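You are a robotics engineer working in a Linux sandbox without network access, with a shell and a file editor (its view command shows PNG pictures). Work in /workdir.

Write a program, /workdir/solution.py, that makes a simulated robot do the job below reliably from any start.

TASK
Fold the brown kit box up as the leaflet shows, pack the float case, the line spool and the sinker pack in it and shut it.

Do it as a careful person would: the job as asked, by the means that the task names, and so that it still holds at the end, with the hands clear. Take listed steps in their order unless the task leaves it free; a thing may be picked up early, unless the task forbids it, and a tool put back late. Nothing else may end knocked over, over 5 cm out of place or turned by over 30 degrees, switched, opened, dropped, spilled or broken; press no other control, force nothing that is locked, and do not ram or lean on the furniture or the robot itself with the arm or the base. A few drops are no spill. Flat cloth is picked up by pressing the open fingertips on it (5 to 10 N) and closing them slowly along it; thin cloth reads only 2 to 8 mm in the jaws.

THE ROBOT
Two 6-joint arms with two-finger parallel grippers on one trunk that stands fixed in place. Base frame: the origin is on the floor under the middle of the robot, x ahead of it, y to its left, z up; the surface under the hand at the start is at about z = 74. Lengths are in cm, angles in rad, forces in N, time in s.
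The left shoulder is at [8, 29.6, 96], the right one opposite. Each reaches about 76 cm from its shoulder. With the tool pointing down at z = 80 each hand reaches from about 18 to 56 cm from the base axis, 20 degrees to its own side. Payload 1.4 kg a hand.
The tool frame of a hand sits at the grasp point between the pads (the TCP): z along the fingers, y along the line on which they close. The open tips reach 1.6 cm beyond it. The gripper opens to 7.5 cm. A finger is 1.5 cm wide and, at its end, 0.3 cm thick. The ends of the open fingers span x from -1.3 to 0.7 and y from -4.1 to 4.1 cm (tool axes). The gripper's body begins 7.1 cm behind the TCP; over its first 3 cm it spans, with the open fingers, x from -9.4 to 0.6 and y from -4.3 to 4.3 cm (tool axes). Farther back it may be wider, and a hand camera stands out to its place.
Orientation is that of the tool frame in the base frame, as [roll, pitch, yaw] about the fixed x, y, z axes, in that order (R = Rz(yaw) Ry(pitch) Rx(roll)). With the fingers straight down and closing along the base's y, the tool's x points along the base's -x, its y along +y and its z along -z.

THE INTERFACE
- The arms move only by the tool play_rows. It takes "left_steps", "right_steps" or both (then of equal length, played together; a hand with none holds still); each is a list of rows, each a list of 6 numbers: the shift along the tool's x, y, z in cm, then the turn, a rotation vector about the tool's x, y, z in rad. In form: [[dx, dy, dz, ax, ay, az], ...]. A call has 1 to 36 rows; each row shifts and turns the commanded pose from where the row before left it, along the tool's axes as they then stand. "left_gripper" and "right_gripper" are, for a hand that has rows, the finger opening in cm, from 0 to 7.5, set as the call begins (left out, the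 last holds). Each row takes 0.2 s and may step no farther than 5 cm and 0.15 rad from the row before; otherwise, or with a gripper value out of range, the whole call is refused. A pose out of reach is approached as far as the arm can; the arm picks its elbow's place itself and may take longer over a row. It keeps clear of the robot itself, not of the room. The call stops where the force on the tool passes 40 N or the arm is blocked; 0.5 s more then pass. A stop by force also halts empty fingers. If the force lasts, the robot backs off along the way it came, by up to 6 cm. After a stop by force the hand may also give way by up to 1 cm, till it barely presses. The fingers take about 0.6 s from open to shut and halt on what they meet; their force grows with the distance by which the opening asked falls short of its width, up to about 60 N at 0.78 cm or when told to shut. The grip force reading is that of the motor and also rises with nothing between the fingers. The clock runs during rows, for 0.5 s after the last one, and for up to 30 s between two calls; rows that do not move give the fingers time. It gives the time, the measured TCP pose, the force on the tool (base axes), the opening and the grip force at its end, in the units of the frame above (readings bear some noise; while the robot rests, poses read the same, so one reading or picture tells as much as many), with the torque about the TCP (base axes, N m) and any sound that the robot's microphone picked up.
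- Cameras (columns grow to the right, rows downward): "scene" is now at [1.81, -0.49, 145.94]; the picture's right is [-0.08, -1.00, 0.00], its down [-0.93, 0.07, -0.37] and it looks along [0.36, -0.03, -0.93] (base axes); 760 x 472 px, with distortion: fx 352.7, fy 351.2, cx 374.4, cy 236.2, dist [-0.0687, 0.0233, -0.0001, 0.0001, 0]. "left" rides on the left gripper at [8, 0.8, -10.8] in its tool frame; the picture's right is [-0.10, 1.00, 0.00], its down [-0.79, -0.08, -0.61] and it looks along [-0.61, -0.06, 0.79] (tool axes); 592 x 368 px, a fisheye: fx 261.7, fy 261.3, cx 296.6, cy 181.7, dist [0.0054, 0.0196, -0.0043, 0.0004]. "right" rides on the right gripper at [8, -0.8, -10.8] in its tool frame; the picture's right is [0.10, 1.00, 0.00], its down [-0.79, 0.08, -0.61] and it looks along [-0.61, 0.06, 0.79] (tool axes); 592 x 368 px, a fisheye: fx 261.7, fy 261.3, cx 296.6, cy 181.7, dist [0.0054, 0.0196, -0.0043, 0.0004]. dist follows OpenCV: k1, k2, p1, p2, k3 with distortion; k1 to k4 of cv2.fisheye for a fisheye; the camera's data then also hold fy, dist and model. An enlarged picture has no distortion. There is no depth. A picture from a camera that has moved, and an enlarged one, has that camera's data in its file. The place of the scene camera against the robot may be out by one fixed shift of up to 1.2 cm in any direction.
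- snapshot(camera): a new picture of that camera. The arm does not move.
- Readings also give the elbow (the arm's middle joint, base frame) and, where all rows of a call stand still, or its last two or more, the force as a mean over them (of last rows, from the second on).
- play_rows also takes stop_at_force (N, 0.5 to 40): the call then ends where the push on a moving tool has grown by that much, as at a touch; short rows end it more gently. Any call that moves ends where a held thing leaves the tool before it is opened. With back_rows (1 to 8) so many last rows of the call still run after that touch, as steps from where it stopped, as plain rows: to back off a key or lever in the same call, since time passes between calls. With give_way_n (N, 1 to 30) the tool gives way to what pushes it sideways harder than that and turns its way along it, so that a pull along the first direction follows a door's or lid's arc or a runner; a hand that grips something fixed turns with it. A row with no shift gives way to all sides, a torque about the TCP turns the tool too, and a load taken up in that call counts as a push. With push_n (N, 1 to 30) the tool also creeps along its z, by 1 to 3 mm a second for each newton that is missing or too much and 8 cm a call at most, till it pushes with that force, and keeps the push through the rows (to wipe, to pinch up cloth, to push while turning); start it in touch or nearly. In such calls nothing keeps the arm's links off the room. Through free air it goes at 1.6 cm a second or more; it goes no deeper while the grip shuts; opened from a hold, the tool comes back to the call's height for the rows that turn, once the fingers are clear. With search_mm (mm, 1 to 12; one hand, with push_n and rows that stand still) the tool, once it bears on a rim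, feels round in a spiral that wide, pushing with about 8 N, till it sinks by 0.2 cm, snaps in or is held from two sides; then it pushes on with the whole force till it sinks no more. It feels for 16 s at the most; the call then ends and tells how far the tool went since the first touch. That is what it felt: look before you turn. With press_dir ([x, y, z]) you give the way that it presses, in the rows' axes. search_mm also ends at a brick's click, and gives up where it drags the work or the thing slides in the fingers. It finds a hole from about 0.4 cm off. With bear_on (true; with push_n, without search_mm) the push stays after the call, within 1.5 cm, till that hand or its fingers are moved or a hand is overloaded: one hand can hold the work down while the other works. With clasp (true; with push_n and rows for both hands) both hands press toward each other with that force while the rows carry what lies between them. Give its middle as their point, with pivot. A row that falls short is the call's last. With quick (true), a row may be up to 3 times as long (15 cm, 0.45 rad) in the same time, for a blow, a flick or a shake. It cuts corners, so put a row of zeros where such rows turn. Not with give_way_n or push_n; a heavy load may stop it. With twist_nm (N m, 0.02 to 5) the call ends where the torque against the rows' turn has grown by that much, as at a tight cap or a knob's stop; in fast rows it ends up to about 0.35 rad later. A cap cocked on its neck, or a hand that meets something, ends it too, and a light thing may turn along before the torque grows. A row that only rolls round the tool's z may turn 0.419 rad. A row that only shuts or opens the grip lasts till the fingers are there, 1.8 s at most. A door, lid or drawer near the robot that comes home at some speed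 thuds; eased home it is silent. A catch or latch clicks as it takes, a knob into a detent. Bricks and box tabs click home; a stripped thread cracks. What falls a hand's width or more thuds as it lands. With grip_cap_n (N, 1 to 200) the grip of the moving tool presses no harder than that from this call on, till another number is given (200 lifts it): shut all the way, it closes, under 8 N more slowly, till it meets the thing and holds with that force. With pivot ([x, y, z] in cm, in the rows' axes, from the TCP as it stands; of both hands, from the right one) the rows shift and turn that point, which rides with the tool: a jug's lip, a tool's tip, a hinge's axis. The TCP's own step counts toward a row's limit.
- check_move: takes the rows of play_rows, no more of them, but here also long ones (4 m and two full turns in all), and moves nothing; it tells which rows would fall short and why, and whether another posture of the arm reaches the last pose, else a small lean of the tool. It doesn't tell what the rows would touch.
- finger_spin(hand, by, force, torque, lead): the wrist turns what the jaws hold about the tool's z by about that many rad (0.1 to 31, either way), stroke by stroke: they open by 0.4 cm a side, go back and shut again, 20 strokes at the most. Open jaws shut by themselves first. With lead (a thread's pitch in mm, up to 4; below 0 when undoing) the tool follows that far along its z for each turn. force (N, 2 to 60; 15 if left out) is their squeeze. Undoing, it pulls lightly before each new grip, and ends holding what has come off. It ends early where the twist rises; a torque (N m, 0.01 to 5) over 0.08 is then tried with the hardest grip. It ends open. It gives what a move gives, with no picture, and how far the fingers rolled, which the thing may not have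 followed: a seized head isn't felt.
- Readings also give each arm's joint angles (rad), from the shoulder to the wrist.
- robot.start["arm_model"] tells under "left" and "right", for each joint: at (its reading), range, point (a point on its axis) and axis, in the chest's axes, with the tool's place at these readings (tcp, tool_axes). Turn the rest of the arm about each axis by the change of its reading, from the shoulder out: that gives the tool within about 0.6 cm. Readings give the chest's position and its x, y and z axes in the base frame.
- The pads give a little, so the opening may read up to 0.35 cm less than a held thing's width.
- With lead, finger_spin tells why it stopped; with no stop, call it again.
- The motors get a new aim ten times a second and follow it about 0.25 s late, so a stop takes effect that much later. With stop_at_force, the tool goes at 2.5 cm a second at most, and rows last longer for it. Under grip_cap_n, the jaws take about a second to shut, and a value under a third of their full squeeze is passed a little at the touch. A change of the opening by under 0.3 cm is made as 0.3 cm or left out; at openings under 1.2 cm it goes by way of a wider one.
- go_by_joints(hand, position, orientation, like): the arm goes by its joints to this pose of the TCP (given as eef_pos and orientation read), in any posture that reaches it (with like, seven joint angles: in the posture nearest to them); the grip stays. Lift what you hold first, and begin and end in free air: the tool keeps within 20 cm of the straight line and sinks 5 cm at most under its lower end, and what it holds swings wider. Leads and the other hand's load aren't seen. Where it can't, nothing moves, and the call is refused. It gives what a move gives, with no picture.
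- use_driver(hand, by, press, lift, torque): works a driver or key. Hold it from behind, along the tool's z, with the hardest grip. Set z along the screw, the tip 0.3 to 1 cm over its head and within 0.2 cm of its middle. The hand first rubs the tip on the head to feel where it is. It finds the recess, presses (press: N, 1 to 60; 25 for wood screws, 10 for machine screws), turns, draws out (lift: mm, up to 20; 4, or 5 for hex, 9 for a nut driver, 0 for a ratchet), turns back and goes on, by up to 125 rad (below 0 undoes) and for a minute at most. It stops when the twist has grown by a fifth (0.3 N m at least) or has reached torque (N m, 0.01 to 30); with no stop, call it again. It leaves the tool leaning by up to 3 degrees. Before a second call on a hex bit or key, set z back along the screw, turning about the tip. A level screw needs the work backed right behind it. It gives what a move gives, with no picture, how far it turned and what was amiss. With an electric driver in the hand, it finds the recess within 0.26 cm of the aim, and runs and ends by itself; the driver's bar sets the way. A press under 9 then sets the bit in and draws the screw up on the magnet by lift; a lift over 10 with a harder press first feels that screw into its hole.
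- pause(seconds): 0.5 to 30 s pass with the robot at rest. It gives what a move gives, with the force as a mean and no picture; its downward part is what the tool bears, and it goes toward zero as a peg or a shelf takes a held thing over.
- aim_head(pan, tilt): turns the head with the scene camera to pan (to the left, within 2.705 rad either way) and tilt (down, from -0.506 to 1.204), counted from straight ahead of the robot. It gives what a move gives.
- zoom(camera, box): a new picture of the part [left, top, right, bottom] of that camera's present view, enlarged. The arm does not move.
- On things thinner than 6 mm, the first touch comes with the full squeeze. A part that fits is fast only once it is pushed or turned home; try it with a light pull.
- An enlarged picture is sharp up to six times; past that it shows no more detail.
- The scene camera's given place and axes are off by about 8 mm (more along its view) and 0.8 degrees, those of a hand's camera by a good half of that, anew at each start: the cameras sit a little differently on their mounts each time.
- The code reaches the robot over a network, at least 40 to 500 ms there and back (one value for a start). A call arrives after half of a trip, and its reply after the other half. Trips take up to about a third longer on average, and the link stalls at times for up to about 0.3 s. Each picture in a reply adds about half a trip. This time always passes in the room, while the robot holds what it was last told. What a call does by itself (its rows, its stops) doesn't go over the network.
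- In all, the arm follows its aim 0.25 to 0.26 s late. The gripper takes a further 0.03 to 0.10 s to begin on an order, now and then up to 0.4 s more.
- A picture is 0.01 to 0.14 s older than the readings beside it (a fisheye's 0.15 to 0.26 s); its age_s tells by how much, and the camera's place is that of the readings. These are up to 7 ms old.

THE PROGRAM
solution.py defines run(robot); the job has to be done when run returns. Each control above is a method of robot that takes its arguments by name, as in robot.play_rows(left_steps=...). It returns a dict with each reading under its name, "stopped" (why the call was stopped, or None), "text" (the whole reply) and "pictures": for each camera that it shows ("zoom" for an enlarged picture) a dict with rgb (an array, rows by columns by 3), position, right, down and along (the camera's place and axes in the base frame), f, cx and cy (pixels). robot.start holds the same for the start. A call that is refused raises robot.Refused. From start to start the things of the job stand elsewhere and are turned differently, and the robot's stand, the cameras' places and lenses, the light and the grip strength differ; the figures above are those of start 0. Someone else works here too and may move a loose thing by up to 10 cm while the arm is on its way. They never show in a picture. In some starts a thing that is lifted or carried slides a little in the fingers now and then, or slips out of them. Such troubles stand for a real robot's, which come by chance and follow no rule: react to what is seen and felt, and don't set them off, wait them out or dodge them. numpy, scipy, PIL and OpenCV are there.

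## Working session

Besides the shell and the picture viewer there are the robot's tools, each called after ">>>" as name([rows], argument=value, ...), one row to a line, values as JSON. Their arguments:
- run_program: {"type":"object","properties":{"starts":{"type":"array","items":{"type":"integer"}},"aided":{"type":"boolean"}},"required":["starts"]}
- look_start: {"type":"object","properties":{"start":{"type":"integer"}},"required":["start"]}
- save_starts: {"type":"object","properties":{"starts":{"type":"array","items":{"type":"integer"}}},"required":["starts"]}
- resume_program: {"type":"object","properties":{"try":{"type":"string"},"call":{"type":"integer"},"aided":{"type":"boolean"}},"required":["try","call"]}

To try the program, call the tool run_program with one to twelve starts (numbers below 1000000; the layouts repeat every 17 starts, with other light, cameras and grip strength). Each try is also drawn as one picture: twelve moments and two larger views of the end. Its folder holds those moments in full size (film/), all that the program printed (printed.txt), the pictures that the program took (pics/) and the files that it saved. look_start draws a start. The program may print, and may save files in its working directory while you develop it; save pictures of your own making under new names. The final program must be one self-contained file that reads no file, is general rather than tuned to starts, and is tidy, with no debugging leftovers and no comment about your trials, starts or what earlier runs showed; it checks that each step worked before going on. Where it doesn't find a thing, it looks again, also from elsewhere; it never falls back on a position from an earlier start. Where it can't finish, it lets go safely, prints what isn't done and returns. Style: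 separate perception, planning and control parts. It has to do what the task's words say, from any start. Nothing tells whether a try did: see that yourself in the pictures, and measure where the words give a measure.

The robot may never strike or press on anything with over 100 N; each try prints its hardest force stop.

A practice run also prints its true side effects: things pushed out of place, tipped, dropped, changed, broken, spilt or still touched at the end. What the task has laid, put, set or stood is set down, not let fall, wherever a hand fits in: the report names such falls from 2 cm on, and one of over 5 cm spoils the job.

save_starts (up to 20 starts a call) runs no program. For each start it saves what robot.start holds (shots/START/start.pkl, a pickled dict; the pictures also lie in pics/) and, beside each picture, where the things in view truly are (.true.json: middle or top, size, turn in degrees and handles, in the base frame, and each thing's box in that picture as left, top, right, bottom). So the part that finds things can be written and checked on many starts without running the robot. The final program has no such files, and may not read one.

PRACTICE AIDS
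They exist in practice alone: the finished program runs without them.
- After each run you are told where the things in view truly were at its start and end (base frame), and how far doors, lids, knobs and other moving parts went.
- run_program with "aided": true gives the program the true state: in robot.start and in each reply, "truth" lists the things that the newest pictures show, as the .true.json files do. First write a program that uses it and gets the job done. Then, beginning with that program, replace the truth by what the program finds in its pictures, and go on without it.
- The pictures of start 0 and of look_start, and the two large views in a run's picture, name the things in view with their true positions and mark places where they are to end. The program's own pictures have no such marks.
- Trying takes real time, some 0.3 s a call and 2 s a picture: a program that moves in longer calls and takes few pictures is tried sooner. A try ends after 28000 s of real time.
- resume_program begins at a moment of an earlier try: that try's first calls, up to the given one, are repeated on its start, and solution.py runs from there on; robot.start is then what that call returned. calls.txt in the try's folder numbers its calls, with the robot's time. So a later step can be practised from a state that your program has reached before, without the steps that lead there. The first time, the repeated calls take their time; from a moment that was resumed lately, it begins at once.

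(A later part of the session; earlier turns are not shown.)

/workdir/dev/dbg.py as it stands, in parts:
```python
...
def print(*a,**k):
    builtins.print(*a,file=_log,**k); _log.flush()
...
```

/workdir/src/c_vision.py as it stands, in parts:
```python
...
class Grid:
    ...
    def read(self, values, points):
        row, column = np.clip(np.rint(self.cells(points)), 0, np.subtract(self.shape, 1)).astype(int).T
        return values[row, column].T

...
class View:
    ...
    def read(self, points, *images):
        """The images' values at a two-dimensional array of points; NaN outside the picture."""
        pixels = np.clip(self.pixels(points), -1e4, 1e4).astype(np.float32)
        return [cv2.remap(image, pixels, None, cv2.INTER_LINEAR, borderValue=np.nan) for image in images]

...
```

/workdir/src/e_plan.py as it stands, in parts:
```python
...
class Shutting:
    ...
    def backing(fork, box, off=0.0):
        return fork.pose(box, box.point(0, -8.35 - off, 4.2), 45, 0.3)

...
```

```bash
cd /workdir && cp -r src old/src_080 && sed -i 's/box.point(0, -8.35 - off, 4.2), 45, 0.3)/box.point(0, -8.35 - off, 3.7), 45, 0.3)/' src/e_plan.py && cat src/[a-z]_*.py > tmp/all.py && python3 - <<'P'
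import ast,re,collections
src=open('tmp/all.py').read(); t=ast.parse(src)
defs=set()
for n in ast.walk(t):
    if isinstance(n,(ast.FunctionDef,ast.ClassDef)): defs.add(n.name)
    elif isinstance(n,ast.Name) and isinstance(n.ctx,ast.Store): defs.add(n.id)
    elif isinstance(n,ast.Attribute) and isinstance(n.ctx,ast.Store): defs.add(n.attr)
    elif isinstance(n,ast.alias): defs.add(n.asname or n.name)
    elif isinstance(n,ast.arg): defs.add(n.arg)
uses=collections.Counter()
for n in ast.walk(t):
    if isinstance(n,ast.Name) and isinstance(n.ctx,ast.Load): uses[n.id]+=1
    elif isinstance(n,ast.Attribute) and isinstance(n.ctx,ast.Load): uses[n.attr]+=1
print(sorted(d for d in defs if not uses[d]))
# unused locals/args per function
for f in ast.walk(t):
    if isinstance(f,ast.FunctionDef):
        st={n.id for n in ast.walk(f) if isinstance(n,ast.Name) and isinstance(n.ctx,ast.Store)}|{a.arg for a in f.args.args}
        ld={n.id for n in ast.walk(f) if isinstance(n,ast.Name) and isinstance(n.ctx,ast.Load)}
        u=st-ld-{'_','self','cls'}
        if u: print(f.name,u)
print(max(len(l) for l in src.splitlines()), len(src.splitlines()), len(src))
P
grep -n "arms\.force\|\.squeeze(" src/*.py dev/dbg.py dev/fake.py | head; cat src/a_geom.py src/b_box.py
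```

```text
['_', '__init__', '__repr__', 'run', 'squeeze']
149 2568 127319
import contextlib
import copy
import functools
import heapq
import itertools
import re

import cv2
import numpy as np
from scipy.ndimage import binary_fill_holes
from scipy.optimize import least_squares
from scipy.sparse.csgraph import dijkstra
from scipy.spatial.transform import Rotation

# ======================================================================================
# Geometry helpers.  A pose is a pair (position, rotation matrix); lengths are in cm.
# ======================================================================================

HANDS = ("left", "right")
UP = np.array([0.0, 0.0, 1.0])
TABLE_Z = 74.0


class Trouble(Exception):
    """A step could not be done or did not have its effect."""


class NoWay(Trouble):
    """The hands cannot get at a thing where it stands."""


def other(hand):
    return "right" if hand == "left" else "left"


def vec(*values):
    return np.array(values, float)


def cross(a, b):
    return vec(a[1] * b[2] - a[2] * b[1], a[2] * b[0] - a[0] * b[2], a[0] * b[1] - a[1] * b[0])


def unit(v):
    return np.asarray(v, float) / np.linalg.norm(v)


def sind(degrees):
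    return np.sin(np.radians(degrees))


def cosd(degrees):
    return np.cos(np.radians(degrees))


def rot(w):
    """Rotation matrix of a rotation vector."""
    return cv2.Rodrigues(np.asarray(w, float))[0]


def turn(axis, degrees):
    return rot(unit(axis) * np.radians(degrees))


def rotvec(R):
    return Rotation.from_matrix(R).as_rotvec()


def frame(z, x):
    """Rotation whose z axis is `z` and whose x axis is as near to `x` as can be."""
    z = unit(z)
    x = unit(np.asarray(x, float) - z * (z @ x))
    return np.array([x, cross(z, x), z]).T


def straight(a, b, step=3.0, angle=0.12, rows=1):
    """Evenly spaced poses from `a` (left out) to `b`."""
    w = rotvec(a[1].T @ b[1])
    n = max(rows, int(np.ceil(max(np.linalg.norm(b[0] - a[0]) / step, np.linalg.norm(w) / angle))))
    return [(a[0] + (b[0] - a[0]) * i / n, a[1] @ rot(w * i / n)) for i in range(1, n + 1)]


def apart(a, b):
    """How unlike two poses are: their distance, and 1 cm for each 6 degrees between them."""
    return np.linalg.norm(a[0] - b[0]) + 10 * np.linalg.norm(rotvec(a[1].T @ b[1]))


def tool_at(point, R, on_tool=(0.0, 0.0, 1.6)):
    """Tool pose that brings the tool's point `on_tool` (default: the fingertips) to `point`."""
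    return np.asarray(point, float) - R @ np.asarray(on_tool, float), R


def shifted(pose, by):
    return pose[0] + by, pose[1]


def carried(pose, before, after):
    """A pose, changed as much as `after` differs from `before`."""
    return pose[0] + after[0] - before[0], after[1] @ before[1].T @ pose[1]


def backed(pose, distance):
    return pose[0] - distance * pose[1][:, 2], pose[1]


# ======================================================================================
# The kit box.  Its frame: origin on the table under the base's middle, v toward the lid,
# u across, z up.  Panels are given as they lie in the flat blank; angles are in degrees.
# ======================================================================================

CARD = 0.3


def _panels():
    """name -> (parent, a point of the crease, direction away from the crease, outline)."""
    def mirrored(half):
        return half + [(-u, v) for u, v in half[::-1]]

    table = {
        "base": (None, (0, 0), (0, 1), mirrored([(8.65, -8.15), (8.65, 8.15)])),
        "front": ("base", (0, -8.15), (0, -1), mirrored([(8.8, -13.25), (8.8, -8.15)])),
        "top": ("front", (0, -13.25), (0, -1), mirrored([(8.4, -13.93), (8.4, -13.25)])),
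        "inner": ("top", (0, -13.93), (0, -1), mirrored(
            [(3.05, -18.93), (3.15, -19.22), (6.4, -19.22), (6.5, -18.93), (8.1, -18.93), (8.4, -13.93)])),
        "back": ("base", (0, 8.15), (0, 1), mirrored([(8.65, 8.15), (8.65, 13.26)])),
        "lid": ("back", (0, 13.26), (0, 1), mirrored([(8.3, 13.26), (8.3, 28.55)])),
        "flap": ("lid", (0, 28.55), (0, 1), mirrored([(7.75, 28.55), (6.6, 33.0)])),
    }
    wall = [(8.65, -7.9), (13.77, -7.9), (13.77, 7.9), (8.65, 7.9)]
    ear = [(8.97, 7.82), (13.6, 7.82), (13.6, 11.8), (12.65, 13.8), (8.97, 13.8)]
    wing = [(8.2, 13.95), (9.3, 14.15), (10.2, 14.75), (11.4, 16.4), (12.55, 18.75), (12.55, 26.35), (8.2, 28.0)]
    for s, tag in ((1, "+"), (-1, "-")):
        table["side" + tag] = ("base", (8.65 * s, 0), (s, 0), [(s * u, v) for u, v in wall])
        table["wing" + tag] = ("lid", (8.2 * s, 22), (s, 0), [(s * u, v) for u, v in wing])
        for e, end in ((-1, "front"), (1, "back")):
            table[f"{end} ear{tag}"] = ("side" + tag, (11.3 * s, 7.82 * e), (0, e), [(s * u, e * v) for u, v in ear])
    return {name: (parent, vec(*at, CARD / 2), vec(*out, 0), np.array(outline, float))
            for name, (parent, at, out, outline) in table.items()}


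PANELS = _panels()
CREASES = [name for name in PANELS if name != "base"]


def _solid(outline):
    """A panel as half-spaces: its two faces first, then the sides of its convex hull."""
    hull = cv2.convexHull(outline.astype(np.float32))[:, 0].astype(float)
    side = np.roll(hull, -1, 0) - hull
    out = np.column_stack([side[:, 1], -side[:, 0], 0 * side[:, 0]]) / np.linalg.norm(side, axis=1)[:, None]
    return np.vstack([UP, -UP, out]), np.r_[CARD, 0, (out[:, :2] * hull).sum(1)]


SOLIDS = {name: _solid(outline) for name, (*_, outline) in PANELS.items()}


class Box:
    """Pose of the base and angles of all creases."""

    def __init__(self, origin, R, angles=None):
        self.origin, self.R = np.asarray(origin, float), R
        self.angles = dict(angles or dict.fromkeys(CREASES, 0.0))
        self.placed = {"base": (self.origin, R)}

    @classmethod
    def on_table(cls, x, y, yaw, angles=None):
        return cls((x, y, TABLE_Z), turn(UP, yaw), angles)

    @property
    def yaw(self):
        return np.degrees(np.arctan2(self.R[1, 0] - self.R[0, 1], self.R[0, 0] + self.R[1, 1]))

    def point(self, *uvz):
        return self.origin + self.R @ vec(*uvz)

    def way(self, *uvz):
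        return self.R @ vec(*uvz)

    def local(self, points):
        return (points - self.origin) @ self.R

    def folded(self, angles):
        return Box(self.origin, self.R, {**self.angles, **angles})

    def moved(self, by=(0, 0, 0), R=np.eye(3), about=None):
        about = self.origin if about is None else about
        return Box(about + R @ (self.origin - about) + by, R @ self.R, self.angles)

    def place(self, name):
        """The shift and rotation that take a panel from the flat blank to where it is."""
        if name not in self.placed:
            parent, at, out, _ = PANELS[name]
            shift, R = self.place(parent)
            folded = R @ rot(vec(out[1], -out[0], 0) * np.radians(self.angles[name]))
            self.placed[name] = (shift + R @ at - folded @ at, folded)
        return self.placed[name]

    @property
    def placements(self):
        return {name: self.place(name) for name in PANELS}

    def on_panel(self, panel, u, v, z=CARD / 2):
        shift, R = self.place(panel)
        return shift + R @ vec(u, v, z)

    def solids(self):
        """The corners of each panel."""
        return [shift + PANELS[name][3] @ R[:, :2].T + R[:, 2] * CARD / 2 for name, (shift, R) in self.placements.items()]

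    def hinge_axes(self):
        return np.array([self.place(name)[1] @ cross(PANELS[name][2], UP) for name in CREASES])

    def distance(self, points, without=()):
        """Roughly how far each point is from the nearest panel."""
        return np.min([((points - shift) @ (R @ SOLIDS[name][0].T) - SOLIDS[name][1]).max(1)
                       for name, (shift, R) in self.placements.items() if name not in without], 0)

    def toward(self, goal, share):
        R = rot(rotvec(goal.R @ self.R.T) * share) @ self.R
        return Box(self.origin + (goal.origin - self.origin) * share, R,
                   {name: a + (goal.angles[name] - a) * share for name, a in self.angles.items()})

    def levelled(self):
        return Box.on_table(*self.origin[:2], self.yaw, self.angles)

    def rolled(self, side, degrees):
        """Tipped on the table about a line along v, so that the given side goes up."""
        low = "side+" if side * degrees < 0 else "side-"
        u = (13.77 if degrees > 0 and self.angles[low] < 20 else 8.8) * (1 if low == "side+" else -1)
        return self.moved(R=turn(self.way(0, -side, 0), degrees), about=self.point(u, 0, 0))

    def pitched(self, degrees):
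        """Tipped on the table about the lid's crease, so that the front goes up."""
        return self.moved(R=turn(self.way(-1, 0, 0), degrees), about=self.point(0, 13.26, 0))
```

```bash
cd /workdir && cat src/c_vision.py
```

```text
# ======================================================================================
# The things to pack, and the table
# ======================================================================================

class Item:
    """A thing to pack, lying flat."""

    SIZES = {"float case": (12.5, 4.2, 1.8), "line spool": (5.4, 5.4, 1.7), "sinker pack": (5.8, 4.4, 1.8)}

    def __init__(self, name, x, y, yaw, floor=0.0):
        self.name, self.size, self.yaw = name, vec(*self.SIZES[name]), yaw
        self.centre, self.R = vec(x, y, TABLE_Z + floor + self.size[2] / 2), turn(UP, yaw)

    def outline(self):
        grid = np.array(list(itertools.product(np.linspace(-0.5, 0.5, 5), (-0.5, 0.5), (-0.5, 0.5))))
        return self.centre + (grid * self.size) @ self.R.T

    def distance(self, points):
        return np.linalg.norm(np.maximum(abs((points - self.centre) @ self.R) - self.size / 2, 0), axis=-1)

    def matches(self, item):
        """Whether two sightings show it at the same place."""
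        return np.linalg.norm(self.centre - item.centre) < 2 and (self.name == "line spool" or cosd(self.yaw - item.yaw) > 0.95)


class Grid:
    """Cells on a level plane, in rows along x and columns along y."""

    def __init__(self, low, high, z, density):
        self.low, self.density = vec(*low[:2]), density
        x, y = np.meshgrid(*(np.arange(a, b, 1 / density) for a, b in zip(low[:2], high[:2])), indexing="ij")
        self.points, self.shape = np.stack([x, y, np.full(x.shape, z)], -1), x.shape

    def cells(self, points):
        return (points[..., :2] - self.low) * self.density

    def read(self, values, points):
        row, column = np.clip(np.rint(self.cells(points)), 0, np.subtract(self.shape, 1)).astype(int).T
        return values[row, column].T

    def cover(self, solids, eye):
        """The cells that convex solids, each given by its corners, hide from an eye."""
        mask = np.zeros(self.shape, np.uint8)
        for corners in solids:
            shadow = eye + (corners - eye) * ((self.points[0, 0, 2] - eye[2]) / np.minimum(corners[:, 2:] - eye[2], -1))
            cv2.fillConvexPoly(mask, cv2.convexHull(np.rint(8 * self.cells(shadow)[:, ::-1]).astype(np.int32)), 1, shift=3)
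        return mask > 0

    def depth(self, mask):
        """How far each cell lies inside a mask."""
        return cv2.distanceTransform(mask.astype(np.uint8), cv2.DIST_L2, 5) / self.density


MAP = Grid((10, -80), (100, 80), TABLE_Z, 2)


class Table:
    """The table top: its near edge, the foot of the leaflet at its back, and the lower things that stand there."""

    CLUTTER_HEIGHT = 11

    def __init__(self, top):
        x, y = MAP.points[..., 0], MAP.points[..., 1]
        columns = top.sum(0) > 20 * MAP.density
        near, far = np.where(top, x, np.inf).min(0), np.where(top, x, -np.inf).max(0)
        self.edge, self.back = np.median(near[columns]), np.percentile(far[columns & (abs(y[0] - 5) < 15)], 35)
        self.top = top & (x > self.edge + 1)
        self.inside, self.from_clutter = MAP.depth(top), MAP.depth(top | (x < self.edge + 25) | ~columns)

    def margin(self, points):
        """How far points lie inside the free part of the top."""
        return MAP.read(self.inside, points)

    def clearance(self, points):
        """How far points are from the things at the back."""
        height = points[:, 2] - TABLE_Z
        return np.minimum(self.back - 1 + np.maximum(height, 0) / 5 - points[:, 0],
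                          np.hypot(MAP.read(self.from_clutter, points), np.maximum(height - self.CLUTTER_HEIGHT, 0)))


# ======================================================================================
# Perception: pictures
# ======================================================================================

class View:
    """A picture and its camera.  Colours are measured against the green table's; `hue` is 0 there and 1 on card."""

    def __init__(self, picture, cast=None):
        self.lens, self.eye = picture, np.array(picture["position"], float)
        self.axes = np.array([picture[axis] for axis in ("right", "down", "along")], float).T
        rgb = cv2.GaussianBlur(picture["rgb"].astype(np.float32), (0, 0), 0.7) + 4
        red, green, blue = np.log(rgb).transpose(2, 0, 1)
        table = (2 * green - red - blue > 0.18) & (abs(red - green + 0.2) < 0.19) & (green > np.log(50))
        self.cast = cast = [np.median((part - green)[table]) for part in (red, blue)] if table.mean() > 0.04 else cast or (-0.16, -0.13)
        self.light, self.hue, self.blue = green, (red - green - cast[0]) / 0.35, (blue - green - cast[1]) / 0.35
        self.hue[(rgb[..., 0] > 250) & (self.hue > 0.3) & (self.blue < 0.1)] = 1
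        self.redness = rgb[..., 0] - rgb[..., 1] * np.exp(cast[0])

    def moved(self, shift, R):
        """This view with its camera turned by `R` about the base frame's origin and then shifted."""
        view = copy.copy(self)
        view.eye, view.axes = shift + R @ self.eye, R @ self.axes
        return view

    def pixels(self, points):
        x, y, z = np.moveaxis((points - self.eye) @ self.axes, -1, 0)
        lens, k = self.lens, self.lens.get("dist")
        if lens.get("model") == "fisheye":
            r = np.hypot(x, y) + 1e-12
            t = np.arctan2(r, z)
            scale = t * np.polyval([*k[::-1], 1], np.minimum(t * t, 2.5)) / r
        else:
            scale = 1 / np.maximum(z, 1e-3)
            if k is not None:
                scale = scale * np.polyval([k[4], k[1], k[0], 1], np.minimum((x * x + y * y) * scale ** 2, 2.5))
        return np.stack([lens["cx"] + lens["f"] * x * scale, lens["cy"] + lens.get("fy", lens["f"]) * y * scale], -1)

    def read(self, points, *images):
        """The images' values at a two-dimensional array of points; NaN outside the picture."""
        pixels = np.clip(self.pixels(points), -1e4, 1e4).astype(np.float32)
        return [cv2.remap(image, pixels, None, cv2.INTER_LINEAR, borderValue=np.nan) for image in images]

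    def near(self, points):
        """Which of the points a hand's camera is near enough to."""
        return np.linalg.norm(points - self.eye, axis=-1) < 55

    def glare(self, points):
        """Which of the points are washed out."""
        return self.read(points, self.light)[0] > np.log(250)

    def colours(self, points):
        """Which of the points look like the table, and which like card."""
        light, hue, blue = self.read(points, self.light, self.hue, self.blue)
        lit = light > np.log(30)
        return lit & (abs(hue + 0.1) < 0.38) & (abs(blue) < 0.45), lit & (abs(hue - 1.2) < 0.5) & (abs(blue + 0.6) < 0.7)


def find_top(view, solids=(), others=()):
    """The cells of the map that the table top covers, and that are bare or under one of the solids.

    Where the picture is washed out, the other views are asked."""
    seen = view.colours(MAP.points)[0] | (MAP.depth(~MAP.cover(solids, view.eye)) < 2.5)
    for second in others:
        seen |= view.glare(MAP.points) & second.colours(MAP.points)[0] & second.near(MAP.points)
    count, labels, sizes, _ = cv2.connectedComponentsWithStats((MAP.depth(seen) > 1.2).astype(np.uint8))
    if count < 2 or sizes[1:, 4].max() < 1000 * MAP.density ** 2:
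        raise Trouble("the table is not in view")
    return binary_fill_holes(MAP.depth(labels != 1 + sizes[1:, 4].argmax()) < 1.3)


# ======================================================================================
# Perception: the box, by its outline against the table
# ======================================================================================

def _rims(spacing=0.5):
    """Points along the rims of both faces of each panel: panel's number, point, direction."""
    rows = []
    for i, (*_, outline) in enumerate(PANELS.values()):
        for a, b in zip(outline, np.roll(outline, -1, 0)):
            length = np.linalg.norm(b - a)
            if length > 0.9:
                rows += [(i, *(a + (b - a) * t / length), z, *((b - a) / length), 0)
                         for t in np.linspace(0.3, length - 0.3, int(length / spacing)) for z in (0, CARD)]
    rows = np.array(rows)
    return rows[:, 0].astype(int), rows[:, 1:4], rows[:, 4:]


def _hangs_on(name, crease):
    return name == crease or name is not None and _hangs_on(PANELS[name][0], crease)


RIM_PANEL, RIM_POINT, RIM_WAY = _rims()
HANGS_ON = np.array([[_hangs_on(name, crease) for crease in CREASES] for name in PANELS])


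def hidden(box, eye, targets):
    """Which of the rays from `eye` through `targets` meet the box."""
    met = np.zeros(len(targets), bool)
    for name, (shift, R) in box.placements.items():
        normals, offsets = SOLIDS[name]
        rate = (R @ normals.T).T @ (targets - eye).T + 1e-12
        reach = (offsets - normals @ (R.T @ (eye - shift)))[:, None] / rate
        met |= np.where(rate < 0, reach, 0).max(0) < np.where(rate > 0, reach, np.inf).min(0)
    return met


def silhouette(box, eye):
    """The rim points that stand against the background: their panels, places and outward directions."""
    shifts, turns = (np.array(part)[RIM_PANEL] for part in zip(*box.placements.values()))
    points = shifts + np.einsum("nij,nj->ni", turns, RIM_POINT)
    across = np.cross(np.einsum("nij,nj->ni", turns, RIM_WAY), points - eye)
    across /= np.linalg.norm(across, axis=1)[:, None] + 1e-9
    one, two = (hidden(box, eye, points + s * 0.04 * across) for s in (1, -1))
    panels, points, across = (part[one != two] for part in (RIM_PANEL, points, across * np.where(one, -1, 1)[:, None]))
    free = ~hidden(box, eye, points + 0.35 * across)
    return panels[free], points[free], across[free]


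def find_edges(view, points, across, reach):
    """How far outward of each point card gives way to table in the picture; NaN where it does not."""
    pixel = 0.05 / (np.linalg.norm(view.pixels(points + 0.05 * across) - view.pixels(points), axis=1) + 1e-6)
    step, index = np.maximum(0.6 * pixel, reach / 20), np.arange(-24, 25)
    line = points[:, None] + (step[:, None] * index)[..., None] * across[:, None]
    (table, card), (redness,) = view.colours(line), view.read(line, view.redness)
    drop = np.nan_to_num(redness[:, 2:-6] - redness[:, 6:-2])
    nearness = np.exp(-0.5 * (step[:, None] * index[4:-4] / (reach / 2 + 2 * pixel[:, None])) ** 2)
    score = card[:, :-8] * table[:, 8:] * drop * nearness
    row, best = np.arange(len(points)), score.argmax(1)
    for _ in range(2):
        best = np.clip(best, 1, drop.shape[1] - 2)
        best += (drop[row, best + 1] > drop[row, best]).astype(int) - (drop[row, best - 1] > drop[row, best])
    best = np.clip(best, 1, drop.shape[1] - 2)
    a, b, c = (drop[row, best + i] for i in (-1, 0, 1))
    found = index[4:-4][best] + np.clip((a - c) / (a - 2 * b + c - 1e-6), -1, 1) / 2
    return np.where(score.max(1) > 2, found * step, np.nan)


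def levers(box, panels, points, ways):
    """How far points of panels move along `ways` for a shift and a turn of the box and for a turn of each crease."""
    hinges = np.array([box.on_panel(name, *PANELS[name][1]) for name in CREASES])
    moments = np.cross(points, ways) @ box.hinge_axes().T + ways @ np.cross(hinges, box.hinge_axes()).T
    return np.hstack([ways, np.cross(points - box.origin, ways), HANGS_ON[panels] * moments])


def grip_rows(box, grip, pose):
    """Weighted equations that bring the gripped spot of a panel between the jaws."""
    (p, R), panel = grip.pose(box), list(PANELS).index(grip.panel)
    turning = np.hstack([np.zeros((3, 3)), np.eye(3), HANGS_ON[panel] * box.hinge_axes().T])
    rows = np.vstack([levers(box, [panel] * 3, np.tile(p, (3, 1)), R.T), turning])
    weights = 1 / vec(0.5, 0.2, 0.5, 0.07, 0.07, 0.07)
    return rows * weights[:, None], np.r_[(pose[0] - p) @ R, rotvec(pose[1] @ R.T)] * weights


def fit_box(views, box, doubt, holds=(), reach=4.0):
    """Fit the box, and the cameras, to the outlines in some pictures.

    `views` are (view, its camera's doubt in cm, and in degrees); `doubt` is that of the box's shift, its turn and its
    creases, in cm and degrees; `holds` are (grip, tool pose).  Returns the box, the views and how many points fit."""
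    sigma = np.r_[doubt, np.repeat([view[1:] for view in views], 3)]
    sigma[np.r_[[False] * 3, [True] * (3 + len(CREASES)), np.tile(np.repeat([False, True], 3), len(views))]] *= np.pi / 180
    views, own, total = [view[0] for view in views], len(doubt), np.zeros(len(sigma))
    for reach in np.geomspace(reach, 0.3, 7):
        rows, gaps = [np.zeros((0, len(sigma)))], [[]]
        for i, view in enumerate(views):
            panels, points, across = silhouette(box, view.eye)
            offsets = find_edges(view, points, across, reach) if len(points) else np.zeros(0)
            panels, points, across, offsets = (part[np.isfinite(offsets)] for part in (panels, points, across, offsets))
            block = np.zeros((len(points), len(sigma)))
            block[:, :own] = levers(box, panels, points, across)
            block[:, own + 6 * i:own + 6 * i + 6] = -np.hstack([across, np.cross(points - view.eye, across)])
            rows, gaps = rows + [block], gaps + [offsets]
        rows, gaps, step = np.vstack(rows), np.concatenate(gaps), 0 * total
        normal, pull = np.diag(sigma ** -2), -total / sigma ** 2
        for grip, pose in holds:
            held, misses = grip_rows(box, grip, pose)
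            normal[:own, :own] += held.T @ held
            pull[:own] += held.T @ misses
        for scale in (reach, reach / 2, reach / 4, reach / 4):
            weights = 1 / (1 + ((gaps - rows @ step) / scale) ** 2) / (0.7 * reach) ** 2
            step = np.linalg.solve(normal + (rows.T * weights) @ rows, pull + (rows.T * weights) @ gaps)
        total += step
        box = box.moved(step[:3], rot(step[3:6])).folded(
            {name: box.angles[name] + np.degrees(by) for name, by in zip(CREASES, step[6:own])})
        views = [view.moved(view.eye + by[:3] - rot(by[3:]) @ view.eye, rot(by[3:]))
                 for view, by in zip(views, step[own:].reshape(-1, 6))]
    return box, views, int((abs(gaps - rows @ step) < 0.15).sum())


class Evidence:
    """What a picture tells of the cells of the table top: +1 where it shows card, -1 where it shows the table."""

    def __init__(self, view, top):
        table, card = view.colours(MAP.points)
        self.eye, self.cells = view.eye, (card & top).astype(np.float32) - table

    def misfit(self, box):
        """The area on which the picture plainly differs from the box."""
        cover = MAP.cover(box.solids(), self.eye)
        wrong = np.where(cover, self.cells < 0, self.cells > 0).astype(np.uint8)
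        return cv2.morphologyEx(wrong, cv2.MORPH_OPEN, np.ones((3, 3))).sum() / MAP.density ** 2

    def place(self, box, turns, radius):
        """The box, turned and shifted on the table to where it fits best."""
        pad, options = int(radius * MAP.density), []
        cells = np.pad(self.cells, pad)
        for degrees in turns:
            turned = box.moved(R=turn(UP, degrees))
            scores = correlate(cells, MAP.cover(turned.solids(), self.eye))
            _, score, _, (column, row) = cv2.minMaxLoc(scores)
            options.append((score - abs(degrees) / 2, turned.moved(vec(row - pad, column - pad, 0) / MAP.density)))
        return max(options, key=lambda option: option[0])[1]

    def bend(self, box, doubts):
        """The box with each crease in turn at the angle that fits best."""
        for name, doubt in doubts.items():
            options = [(self.cells[MAP.cover(box.folded({name: angle}).solids(), self.eye)].sum()
                        - abs(angle - box.angles[name]) * 10 / doubt, angle) for angle in (box.angles[name], *range(0, 111, 10))]
            box = box.folded({name: max(options)[1]})
        return box


def follow_box(views, top, box, doubt, holds, tolerance):
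    """Fit the box from where it was believed to be; if that leaves a misfit in the first view, search for it there."""
    evidence, best = Evidence(views[0][0], top), fit_box(views, box, doubt, holds)[0]
    unsure = {name: value for name, value in zip(CREASES, doubt[6:]) if value > 5}
    for _ in range(2):
        if evidence.misfit(best) > tolerance:
            box = evidence.bend(evidence.place(box, range(-42, 43, 6), 14), unsure)
            best = min(best, fit_box(views, box, doubt, holds, 2.5)[0], key=evidence.misfit)
    if evidence.misfit(best) > 4 * tolerance:
        raise Trouble("the box does not look as it should")
    return best


# ======================================================================================
# Perception: the things to pack, by the colours of their tops
# ======================================================================================

def item_pattern(name, yaw, eye, density):
    """The (lightness, redness, blueness) of an item as a small map, and its mask; `eye` is counted from the middle of its top."""
    length, width, height = Item.SIZES[name]
    half = np.ceil((np.hypot(length, width) / 2 + 0.5) * density) / density
    cells, white = Grid((-half, -half), (half + 0.01, half + 0.01), 0, density).points, (0.95, 0.25, 0.3)

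    def seen(depth):
        return ((cells + (cells - eye) * depth / eye[2]) @ turn(UP, yaw))[..., :2]

    def patch(length, width, u=0.0, v=0.0, depth=0.0):
        return (abs(seen(depth) - (u, v)) < (length / 2, width / 2)).all(2)

    if name == "float case":
        parts = [(patch(length, width), (0.2, 0.1, 0.1)), (patch(length - 0.4, width - 0.4, depth=height - 0.2), (-0.5, 0.15, 0.55)),
                 *((patch(3.7, 1.2, -3.4, v, 0.7), (0.9, 0.3, -0.7)) for v in (-0.9, 0.9)), (patch(5.1, 3.7, 3.3), white)]
    elif name == "line spool":
        top, foot = (np.linalg.norm(seen(depth), axis=2) for depth in (0, height))
        parts = [(top < 3.2, (-0.1, 0, 0)), (foot < length / 2, (-0.9, 0.05, -0.4)), (top < length / 2, (-0.5, 0.15, -0.05)),
                 (top < 2.25, (0.95, 0.3, -0.3))]
    else:
        parts = [(patch(length, width), (-0.9, 1.4, 0.1)), (patch(4.7, 3.2), white)]
    pattern = np.zeros(cells.shape, np.float32)
    for where, colour in parts:
        pattern[where] = colour
    return cv2.GaussianBlur(pattern, (0, 0), 0.15 * density), pattern.any(2).astype(np.float32)


def correlate(image, pattern):
    return cv2.matchTemplate(image.astype(np.float32), pattern.astype(np.float32), cv2.TM_CCORR)


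def find_item(view, vacant, name, near, radius, yaws, density=3):
    """How well an item fits the picture (1 at best, 0 for bare table) at its best place round `near`, and the item there.

    `vacant(points)` tells where the item's middle can be."""
    length, _, height = Item.SIZES[name]
    span = radius + length / 2 + 2
    grid = Grid(vec(*near[:2]) - span, vec(*near[:2]) + span, TABLE_Z + height, density)
    light, hue, blue = map(np.nan_to_num, view.read(grid.points, view.light, view.hue, view.blue))
    light, hue, blue = (cv2.GaussianBlur(part, (0, 0), 0.12 * density)
                        for part in (np.maximum(light - 4, -0.7) / 0.35, np.clip(hue / 2, -0.3, 1.5), np.clip(blue, -1, 1)))
    tints, taken, found = np.dstack([hue, blue]), ~vacant(grid.points), []
    for yaw in [0] if name == "line spool" else yaws:
        pattern, mask = item_pattern(name, yaw, view.eye - grid.points.mean((0, 1)), density)
        shades, tint = (pattern[..., 0] - np.average(pattern[..., 0], weights=mask)) * mask, pattern[..., 1:] * mask[..., None]
        spread = correlate(light ** 2, mask) - correlate(light, mask) ** 2 / mask.sum() + 0.1 * mask.sum()
        by_shade = correlate(light, shades) / np.sqrt(spread * (shades ** 2).sum())
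        by_tint = correlate(tints, tint) / np.sqrt(correlate(hue ** 2 + blue ** 2 + 0.005, mask) * (tint ** 2).sum())
        inner = (slice(len(mask) // 2, -(len(mask) // 2)),) * 2
        _, score, _, (column, row) = cv2.minMaxLoc(by_shade * (1 + by_tint) / 2 - taken[inner])
        found.append((score, Item(name, *grid.points[inner][row, column, :2], yaw)))
    return max(found, key=lambda pair: pair[0])


def search_item(view, vacant, name, table):
    """The same for the whole table."""
    return max((find_item(view, vacant, name, ((table.edge + table.back) / 2, y), 25, range(0, 360, 15)) for y in (-42, 0, 42)),
               key=lambda pair: pair[0])
```

```bash
cd /workdir && python3 - <<'P'
import re
p='src/e_plan.py'; s=open(p).read()
s,n=re.subn(r'    def __repr__\(self\):\n        return [^\n]*\n\n','',s); print(n)
open(p,'w').write(s)
p='src/f_arm.py'; s=open(p).read()
s,n=re.subn(r'    def (force|squeeze)\(self, hand\):\n        return [^\n]*\n\n','',s); print(n)
open(p,'w').write(s)
P
grep -n "__repr__" src/*.py; sed -n 1,385p src/e_plan.py
```

```text
4
2

# ======================================================================================
# Planning: reach and clearance
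# ======================================================================================

PLATE_X, PLATE_Z = 16.8, (79.5, 89)                # the front and the span in height of the plate that carries the arms
FINGER = np.array([(0, 0.2, 1.2), (0.2, 0.4, -0.6), (-2.3, 0.2, -0.6), (0.2, 0.8, -2.4), (-2, 0.7, -2.4), (-4.1, 0.2, -2.4),
                   (0.2, 1.4, -4.8), (-3, 1.4, -4.8), (-6.5, 0.2, -4.8)])
HAND = np.array([(x, y, z, 1.0) for x in (-8.4, -5.7, -3.1, -0.4) for y in (-3.3, 0, 3.3) for z in (-8.1, -10.5)]
                + [(8, 0, -10.8, 2.0), (5.5, 0, -12.5, 1.3), (2.5, 0, -12.5, 1.3), (-4.4, 0, -13, 3.5), (-4.4, 0, -16.6, 4.3)])
PARKED = {hand: (vec(24, 42 * s, 100), frame(-UP, vec(-1, 0, 0))) for hand, s in zip(HANDS, (1, -1))}
NO_LOAD = np.zeros((0, 3))
NO_BOX = Box((0, 0, 0), np.eye(3))                 # stands in for the box till it is found
IMPOSSIBLE = 9.0
LEAST_LIFT = 8                                     # the lid's angle from which a finger gets under the flap
CARRIED = {"back": 0, "lid": 20, "flap": 32}       # the lid's posture while the flap serves as a handle
LOWERED = {"back": 0, "lid": 4, "flap": 44}
FRONT_HELD = {"front": 8, "top": 14, "inner": 14}  # the front's postures while a hand pinches the inner wall
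FRONT_UP = {"front": 91, "top": 8, "inner": 8}
FRONT_LET_GO = {"front": 55, "top": 7, "inner": 7}
FRONT_SPRUNG = {"front": 53, "top": 53, "inner": 41}
FRONT_DONE = {"front": 90, "top": 80, "inner": 100, "side+": 89, "side-": 89, "front ear+": 90, "front ear-": 90}
BACK_UP = {"back": 92, "lid": 0, "flap": -10}      # the lid's postures while the back wall and the flap are folded
BACK_LET_GO = {"back": 45, "lid": 12, "flap": 0}
BACK_REST = {"back": 35, "lid": 16, "flap": 0}
FLAP_OVER = {"back": 28, "lid": 4, "flap": 128}
PITCH = 10
SIDE_REST = 83                                     # to which a folded side wall springs back
UPRIGHT = 92                                       # a side wall that is held so stops the front wall
SIDE = {1: "side+", -1: "side-"}


def overfold(panel):
    """How far a hand turns a panel for it to spring back to about a right angle."""
    return {"side": 144, "front ear": 144, "back ear": 156, "wing": 162}[panel[:-1]]


class Stance:
    """An arm with its tool at a pose, as a set of balls: the fingers, what they carry, the hand, the arm."""

    LOW = slice(-7)        # the balls that come near the table and the things on it

    def __init__(self, kinematics, pose, opening, touching, load):
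        self.kinematics, self.pose, self.opening, self.touching, self.load = kinematics, pose, opening, touching, load
        self.joints, self.room = kinematics.solve(pose)
        self.slack = 1.0 if touching else 0.0      # fingers at work may come this much nearer to the other panels

    def balls(self):
        shoulder, elbow, wrist, motor = self.kinematics.chain(self.joints)[1][1:5]
        finger = FINGER + (0, self.opening / 2, 0)
        on_tool = np.vstack([finger, finger * (1, -1, 1), self.load, HAND[:, :3]])
        centres = np.vstack([self.pose[0] + on_tool @ self.pose[1].T, motor,
                             np.linspace(wrist, elbow, 6), np.linspace(elbow, shoulder, 5)[1:4]])
        return centres, np.r_[[0.4] * (2 * len(FINGER) + len(self.load)), HAND[:, 3], 5.4, 4.8, 3.8, 3.8, 4.0, 5.0, 5.8, 4.5, 4.2, 4.2]

    def from_plate(self):
        """The gaps between the plate that carries the arms and the balls up to the wrist."""
        centres, radii = (part[self.LOW] for part in self.balls)
        ahead = centres[:, 0] - PLATE_X - max(0, self.kinematics.drift[0])
        return np.hypot(np.maximum(ahead, 0), centres[:, 2] - np.clip(centres[:, 2], *PLATE_Z)) - 1.2 - radii


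class Room:
    """The table, what lies on it, and the arms above it."""

    def __init__(self, kinematics, table):
        self.kinematics, self.table, self.items = kinematics, table, {}
        self.loads = dict.fromkeys(HANDS, NO_LOAD)
        self.whim, self.dice = 0.0, np.random.default_rng(0)      # how much chance has to say in the choice of places

    def stance(self, hand, pose, opening=0.3, *touching):
        return Stance(self.kinematics[hand], pose, opening, touching, self.loads[hand])

    def holding(self, grip, box):
        also = {"front": ("top", "inner", "front ear+", "front ear-"), "wing": ("flap",)}.get(grip.panel.rstrip("+-"), ())
        return self.stance(grip.hand, grip.pose(box), 0.3, grip.panel, *also)

    def reaching(self, grip, box, steep, back=0.0):
        return self.stance(grip.hand, backed(grip.steep(box, steep), back), grip.opening(steep), grip.panel)

    def within_reach(self, hand, pose):
        stance = self.stance(hand, pose)
        return stance.room > 0.03 and stance.from_plate().min() > 0

    def crowding(self, box):
        """How near the box comes to the items, the leaflet, the robot and the table's edge: 0 is clear, 1 is in touch."""
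        gap = min((box.distance(item.outline()).min() for item in self.items.values()), default=9)
        corners = np.vstack(box.solids())
        plate = np.maximum(corners[:, 0] - PLATE_X, PLATE_Z[0] - corners[:, 2]).min()
        return max(0.0, 1 - min(gap, plate, self.table.clearance(corners).min()) / 3, 1 - (box.origin[0] - self.table.edge - 3) / 5)

    def strain(self, box, stance, beside=None):
        """How tight a stance is: 0 is easy, 1 is at a limit or in touch with something."""
        worst = 1 - stance.room / 0.2
        if worst >= 1:
            return worst
        centres, radii = stance.balls
        near, fingers = centres[stance.LOW], 2 * len(FINGER)
        height, free = near[:, 2] - TABLE_Z, fingers if stance.touching else 0
        gaps = self.table.clearance(near)
        gaps[free:] = np.minimum(gaps, height)[free:]
        for item in self.items.values():
            if item.name not in stance.touching:
                gaps = np.minimum(gaps, item.distance(near))
        gaps = np.minimum(gaps, np.r_[box.distance(near[:fingers], stance.touching) + stance.slack, box.distance(near[fingers:])])
        worst = max(worst, 1 - min((gaps - radii[stance.LOW]).min(), stance.from_plate().min()) / 2)
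        if beside is not None:
            others, other_radii = beside.balls
            apart = np.linalg.norm(centres[:, None] - others, axis=2) - radii[:, None] - other_radii
            worst = max(worst, 1 - (apart.min() - 1) / 4)
        return max(worst, 0.0)

    def worst(self, moments):
        """The cost of the tightest of several (box, stance[, the other arm's stance]) moments."""
        worst = 0.0
        for moment in moments:
            worst = max(worst, self.strain(*moment))
            if worst > 0.85:
                return IMPOSSIBLE
        return worst + 2 * worst ** 3


def sweep(kinematics, a, b, step=3.5):
    """Poses from `a` (left out) to `b` along which the joints turn evenly."""
    qa, qb = kinematics.solve(a)[0], kinematics.solve(b)[0]
    n = max(1, int(np.ceil(max(abs(qb - qa).max() / 0.11, np.linalg.norm(b[0] - a[0]) / step))))
    return [kinematics.pose(qa + (qb - qa) * i / n) for i in range(1, n)] + [b]


def route(room, box, hand, a, b, opening, beside):
    """Poses that take a hand from `a` to `b` through free air."""
    kinematics, rng = room.kinematics[hand], np.random.default_rng(0)

    def strain(pose):
        stance = room.stance(hand, pose, opening)
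        stance.room *= 2.5
        return room.strain(box, stance, beside)

    def exits(end):
        """Short straight moves away from an end of the route that are no tighter than the end."""
        limit, found = max(0.5, strain(end) + 0.1), [[]]
        for way in (UP, -end[1][:, 2]):
            line = list(itertools.takewhile(lambda pose: strain(pose) < limit,
                                            (shifted(end, way * 3 * i) for i in range(1, 8))))
            found += [line[:n] for n in (1, 2, 4, 7) if n <= len(line)]
        return found

    def tightness(i, j):
        poses = sweep(kinematics, stops[i], stops[j])[:-1]
        strains = list(itertools.takewhile(lambda value: value < 0.8, (strain(poses[k]) for k in rng.permutation(len(poses)))))
        return max(strains, default=0) if len(strains) == len(poses) else 1

    outs, backs = exits(a), exits(b)
    stops = [([a] + out)[-1] for out in outs] + [([b] + back)[-1] for back in backs]
    ends = np.array([kinematics.solve(pose)[0] for pose in (a, b)])
    detours = [shifted(pose, height * UP) for pose in stops for height in (8, 16)] + [PARKED[hand]]
    detours += [kinematics.pose(rng.dirichlet((1, 1)) @ ends + rng.normal(0, 0.45, 6)) for _ in range(100)]
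    stops += [pose for pose in detours if strain(pose) < 0.25][:50]
    joints, points = np.array([kinematics.solve(pose)[0] for pose in stops]), np.array([pose[0] for pose in stops])
    source, sink = len(stops), len(stops) + 1
    rows = np.full((sink + 1, sink + 1), np.inf)
    rows[:source, :source] = 6 + np.maximum(abs(joints[:, None] - joints).max(2) / 0.11, np.linalg.norm(points[:, None] - points, axis=2) / 3.5)
    rows[source, :len(outs)] = [1 + len(out) for out in outs]
    rows[len(outs):len(outs) + len(backs), sink] = [1 + len(back) for back in backs]
    checked = set()
    for _ in range(600):
        before, way = dijkstra(rows, indices=source, return_predecessors=True)[1], [sink]
        if before[sink] < 0:
            break
        while before[way[0]] != source:
            way.insert(0, before[way[0]])
        legs = list(zip(way, way[1:-1]))
        if checked.issuperset(legs):
            out, back = outs[way[0]], backs[way[-2] - len(outs)]
            return out + [pose for i, j in legs for pose in sweep(kinematics, stops[i], stops[j])] + back[-2::-1] + [b] * bool(back)
        for leg in set(legs) - checked:
            checked.add(leg)
            tight = tightness(*leg)
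            rows[leg] += np.inf if tight >= 0.8 else 150 * max(0, tight - 0.35)
    raise Trouble(f"no free way for the {hand} hand")


def cheapest(options, rate, what=None):
    """The (cost, option) of least total, from (cost, option) pairs and a rating that adds to the cost."""
    best = (IMPOSSIBLE, None)
    for cost, option in sorted(options, key=lambda pair: pair[0]):
        if cost >= best[0]:
            break
        best = min(best, (cost + rate(option), option), key=lambda pair: pair[0])
    if what and best[1] is None:
        raise NoWay(f"no way to {what}")
    return best


# ======================================================================================
# Planning: grips on the box
# ======================================================================================

class Grip:
    """Jaws on the two faces of a panel.  They come over the free edge at `edge` (flat blank's u, v),
    which faces `outward`, lean by `lean` along that edge, and reach `depth` into the panel."""

    EDGES = {"side": (13.77, 0, 1, 0), "front ear": (13.6, -11.3, 1, 0), "back ear": (13.6, 11.3, 1, 0),
             "wing": (10.7, 27.05, 0, 1), "flap": (0, 33.0, 0, 1), "inner": (0, -18.93, 0, -1), "front": (0, -13.25, 0, -1)}

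    def __init__(self, hand, panel, along, lean, facing, depth=2.3):
        self.hand, self.panel, self.along, self.lean, self.facing, self.depth = hand, panel, along, lean, facing, depth
        u, v, *outward = vec(*self.EDGES[panel.rstrip("+-")]) * np.tile((-1 if panel[-1] == "-" else 1, 1), 2)
        self.outward = vec(*outward, 0)
        self.sideways = cross(self.outward, UP)
        self.edge = vec(u, v, CARD / 2 + 0.34 * (panel == "front")) + along * self.sideways
        self.R = frame(-self.outward * cosd(lean) - self.sideways * sind(lean), self.sideways * facing)

    def pose(self, box):
        shift, R = box.place(self.panel)
        return tool_at(shift + R @ (self.edge - self.depth * self.outward), R @ self.R)

    def settle(self, box, pose):
        """Note where on the panel the jaws have really closed."""
        shift, R = box.place(self.panel)
        tip, fingers = R.T @ (pose[0] + 1.6 * pose[1][:, 2] - shift), R.T @ pose[1][:, 2]
        self.edge = vec(*tip[:2], self.edge[2]) + self.depth * self.outward
        self.R = rot(UP * np.arctan2(cross(self.R[:, 2], fingers)[2], self.R[:, 2] @ fingers)) @ self.R

    @staticmethod
    def opening(steep):
        return 7.5 if steep > 10 else 4.0

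    def steep(self, box, by):
        """The pose with the open jaws round the edge, the hand standing `by` degrees steeper than the panel."""
        if self.sideways @ PANELS[self.panel][2]:
            return self.pose(box.folded({self.panel: box.angles[self.panel] + by}))
        shift, R = box.place(self.panel)
        Q = R @ turn(cross(self.outward, UP), by)
        return tool_at(shift + R @ self.edge + Q @ (UP * by / 35 - self.depth * self.outward), Q @ self.R)


def orientations(leans=(-40, -20, 0, 20, 40), rolls=range(0, 360, 45)):
    """(cost, rotation) pairs of a hand that points more or less down."""
    for ahead, left, roll in itertools.product(leans, leans, rolls):
        down = -vec(np.tan(np.radians(ahead)), np.tan(np.radians(left)), 1)
        yield np.hypot(ahead, left) / 80, frame(down, vec(cosd(roll), sind(roll), 0))


class Press:
    """Shut fingertips that pin the box to the table, at the spot (u, v)."""

    def __init__(self, hand, R, spot):
        self.hand, self.R, self.spot = hand, R, spot
        self.on_tool = vec(0.05 - 0.5 * np.clip(R[2, 0] * 12, -1, 1), -0.3 * np.clip(R[2, 1] * 12, -1, 1), 1.6)

    @classmethod
    def options(cls, hand, spots):
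        return [(cost + abs(spot[0]) / 20, cls(hand, R, spot)) for cost, R in orientations() for spot in spots]

    def pose(self, box, height=CARD):
        return tool_at(box.point(*self.spot, height), self.R, self.on_tool)

    def stance(self, room, box, height=CARD):
        stance = room.stance(self.hand, self.pose(box, height), 0, "base", *(("front", "top", "inner") * (self.spot[1] < -8)))
        stance.slack = 0.0
        return stance


class Fork:
    """A hand on the box's middle line whose jaws close along v; it leans by `lean` toward +u."""

    def __init__(self, hand, lean, facing):
        self.hand, self.lean, self.facing = hand, lean, facing

    @classmethod
    def options(cls, hand, box):
        """The hand's camera is on the robot's side."""
        return [(abs(lean) / 50, cls(hand, lean, -np.sign(box.R[0, 0]))) for lean in range(-40, 41, 10)]

    def on_tool(self, toward_lid):
        """The lower corner of a fingertip that stands so far from the middle of the jaws."""
        return vec(0.05 + 0.5 * np.clip(self.lean * self.facing / 4, -1, 1), -self.facing * toward_lid, 1.6)

    def pose(self, box, point, tilt, toward_lid):
        """The pose with that fingertip at `point`, the hand tilted toward the front by `tilt`."""
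        across = box.way(1, 0, 0)
        R = turn(across, tilt) @ frame(box.way(-sind(self.lean), 0, -cosd(self.lean)), across * self.facing)
        return tool_at(point, R, self.on_tool(toward_lid))


class Push:
    """Shut fingertips on the table that push the flat blank by a cut edge."""

    MIDDLE, RADIUS = vec(0, 6.3, 0), 17        # of the blank's friction on the table
    EDGES = ([(s * u, v, -90 * s) for s in (1, -1) for u, v in ((13.6, -10), (13.77, -2), (13.77, 6), (12.55, 23))]
             + [(u, v, facing) for u in (-5, 0, 5) for v, facing in ((33, 0), (-19.1, 180))])       # u, v, and where it faces, from v

    def __init__(self, edge, fork, tilt):
        self.edge, self.fork, self.tilt, self.on_tool = edge, fork, tilt, fork.on_tool(-0.3)

    @classmethod
    def options(cls, edge):
        return [(abs(lean) / 100 + tilt / 100, cls(edge, Fork(hand, lean, facing), tilt))
                for hand in HANDS for lean in (-30, -15, 0, 15, 30) for facing in (1, -1) for tilt in (5, 25)]

    @classmethod
    def effect(cls, box, edge, length):
        """Where the blank comes to lie when an edge is pushed by this much."""
        inward = turn(UP, edge[2]) @ vec(0, -1, 0)
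        spin = cross(vec(*edge[:2], 0) - cls.MIDDLE, inward)[2] / cls.RADIUS
        travel = length / (1 + spin ** 2)
        half = rot(UP * spin * travel / cls.RADIUS / 2)
        return box.moved(half @ box.way(*inward) * travel, half @ half, box.point(*cls.MIDDLE))

    def pose(self, box, off=0.0, height=0.0):
        facing = box.moved(R=turn(UP, self.edge[2]))
        return self.fork.pose(facing, box.point(*self.edge[:2], height) + facing.way(0, off, 0), self.tilt, -0.3)

    def moments(self, room, box, place):
        for state, off, height in ((box, 1.5, 0), (place, 0, 0), (box, 1.5, 4), (place, 1, 4)):
            yield state, room.stance(self.fork.hand, self.pose(state, off, height), 0, *CREASES)


class LidLift:
    """Raises the lid of the flat blank by friction, with the outer finger's pad against the flap's cut edge."""

    OPENING, TOP, LET_GO = 3.0, 44, 18

    def __init__(self, fork):
        self.fork, self.on_tool = fork, fork.on_tool(self.OPENING / 2)

    @staticmethod
    def bent(box, angle):
        return box.folded({"back": 5 * sind(3 * angle), "lid": angle, "flap": 0.1 * angle})

    def pose(self, box, angle, beyond=0.0, height=0.0):
        point = self.bent(box, angle).on_panel("flap", 0, 33.0 + beyond, 0)
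        return self.fork.pose(box, point + height * UP, 0.8 * angle - 7, self.OPENING / 2)

    def moments(self, room, box):
        for angle, height in ((self.TOP, 0), (0, 5), (0, 0), (self.TOP / 2, 0)):
            yield self.bent(box, angle), room.stance(self.fork.hand, self.pose(box, angle, height=height), self.OPENING, "flap"), None


class RollOver:
    """Rolls the inner wall over with one finger, while the other finger comes to back the front wall.

    The jaws then narrow, so that the finger bears near the wall's top and the top's crease gives before that of the inner wall."""

    OPENING, NARROW = 4.2, 2.2
    TILT, GAP = 50, 2.75       # the hand's tilt and opening when a pad presses on the wall's top
    ROLLED = 22                # the top's angle from which the wall has been rolled over before
    STAGES = {"front": (90, 90, 90), "top": (5, 30, 58), "inner": (5, 15, 30)}

    def __init__(self, fork, side):
        self.fork, self.u, self.on_tool = fork, 2.0 * side, fork.on_tool(self.OPENING / 2 + 0.2)

    @classmethod
    def bent(cls, box, stage):
        """From the box as it stands (0), by the upright front wall (1), to the level inner wall (3)."""
        return box.folded({name: np.interp(stage, range(4), (box.angles[name], *angles)) for name, angles in cls.STAGES.items()})

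    def pose(self, box, stage, off=0.0):
        point = self.bent(box, stage).on_panel("inner", self.u, -17.0, -off)
        return self.fork.pose(box, point, np.interp(stage, (1, 3), (45, 30)), self.OPENING / 2 + 0.2)

    def force(self, box, stage):
        normal = self.bent(box, stage).place("inner")[1][:, 2]
        return np.interp(stage, range(4), (0.5, 4, 8, 8)) * normal + box.way(0, np.interp(stage, (2, 3), (0, 3)), 0)

    def astride(self, box, tilt, height, opening, front=90):
        """The outer fingertip stands on the front wall."""
        return self.fork.pose(box, box.folded({"front": front}).on_panel("front", self.u, -8.0 - height, 0), tilt, -opening / 2)

    def catching(self, box, front):
        """The open jaws reach round an inner wall that has been rolled over before and has sprung back."""
        return self.astride(box, 45, 3.9, 7.5, front)

    def moments(self, room, box, beside=None):
        hand, walls = self.fork.hand, ("inner", "top", "front")
        yield box.folded(FRONT_DONE), room.stance(hand, self.astride(box, 0, 2.3, 3.5), 3.5, *walls), beside
        yield box.folded(FRONT_DONE), room.stance(hand, self.astride(box, self.TILT, 2.6, self.GAP), self.GAP, *walls), beside
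        for stage, off in ((0, 3), (1, 0), (3, 0))[2 * (box.angles["top"] > self.ROLLED):]:
            yield self.bent(box, stage), room.stance(hand, self.pose(box, stage, off), self.OPENING, *walls), beside


class Shutting:
    """One hand's open jaws sweep the lid over and end astride its hinge, where they back the box.
```

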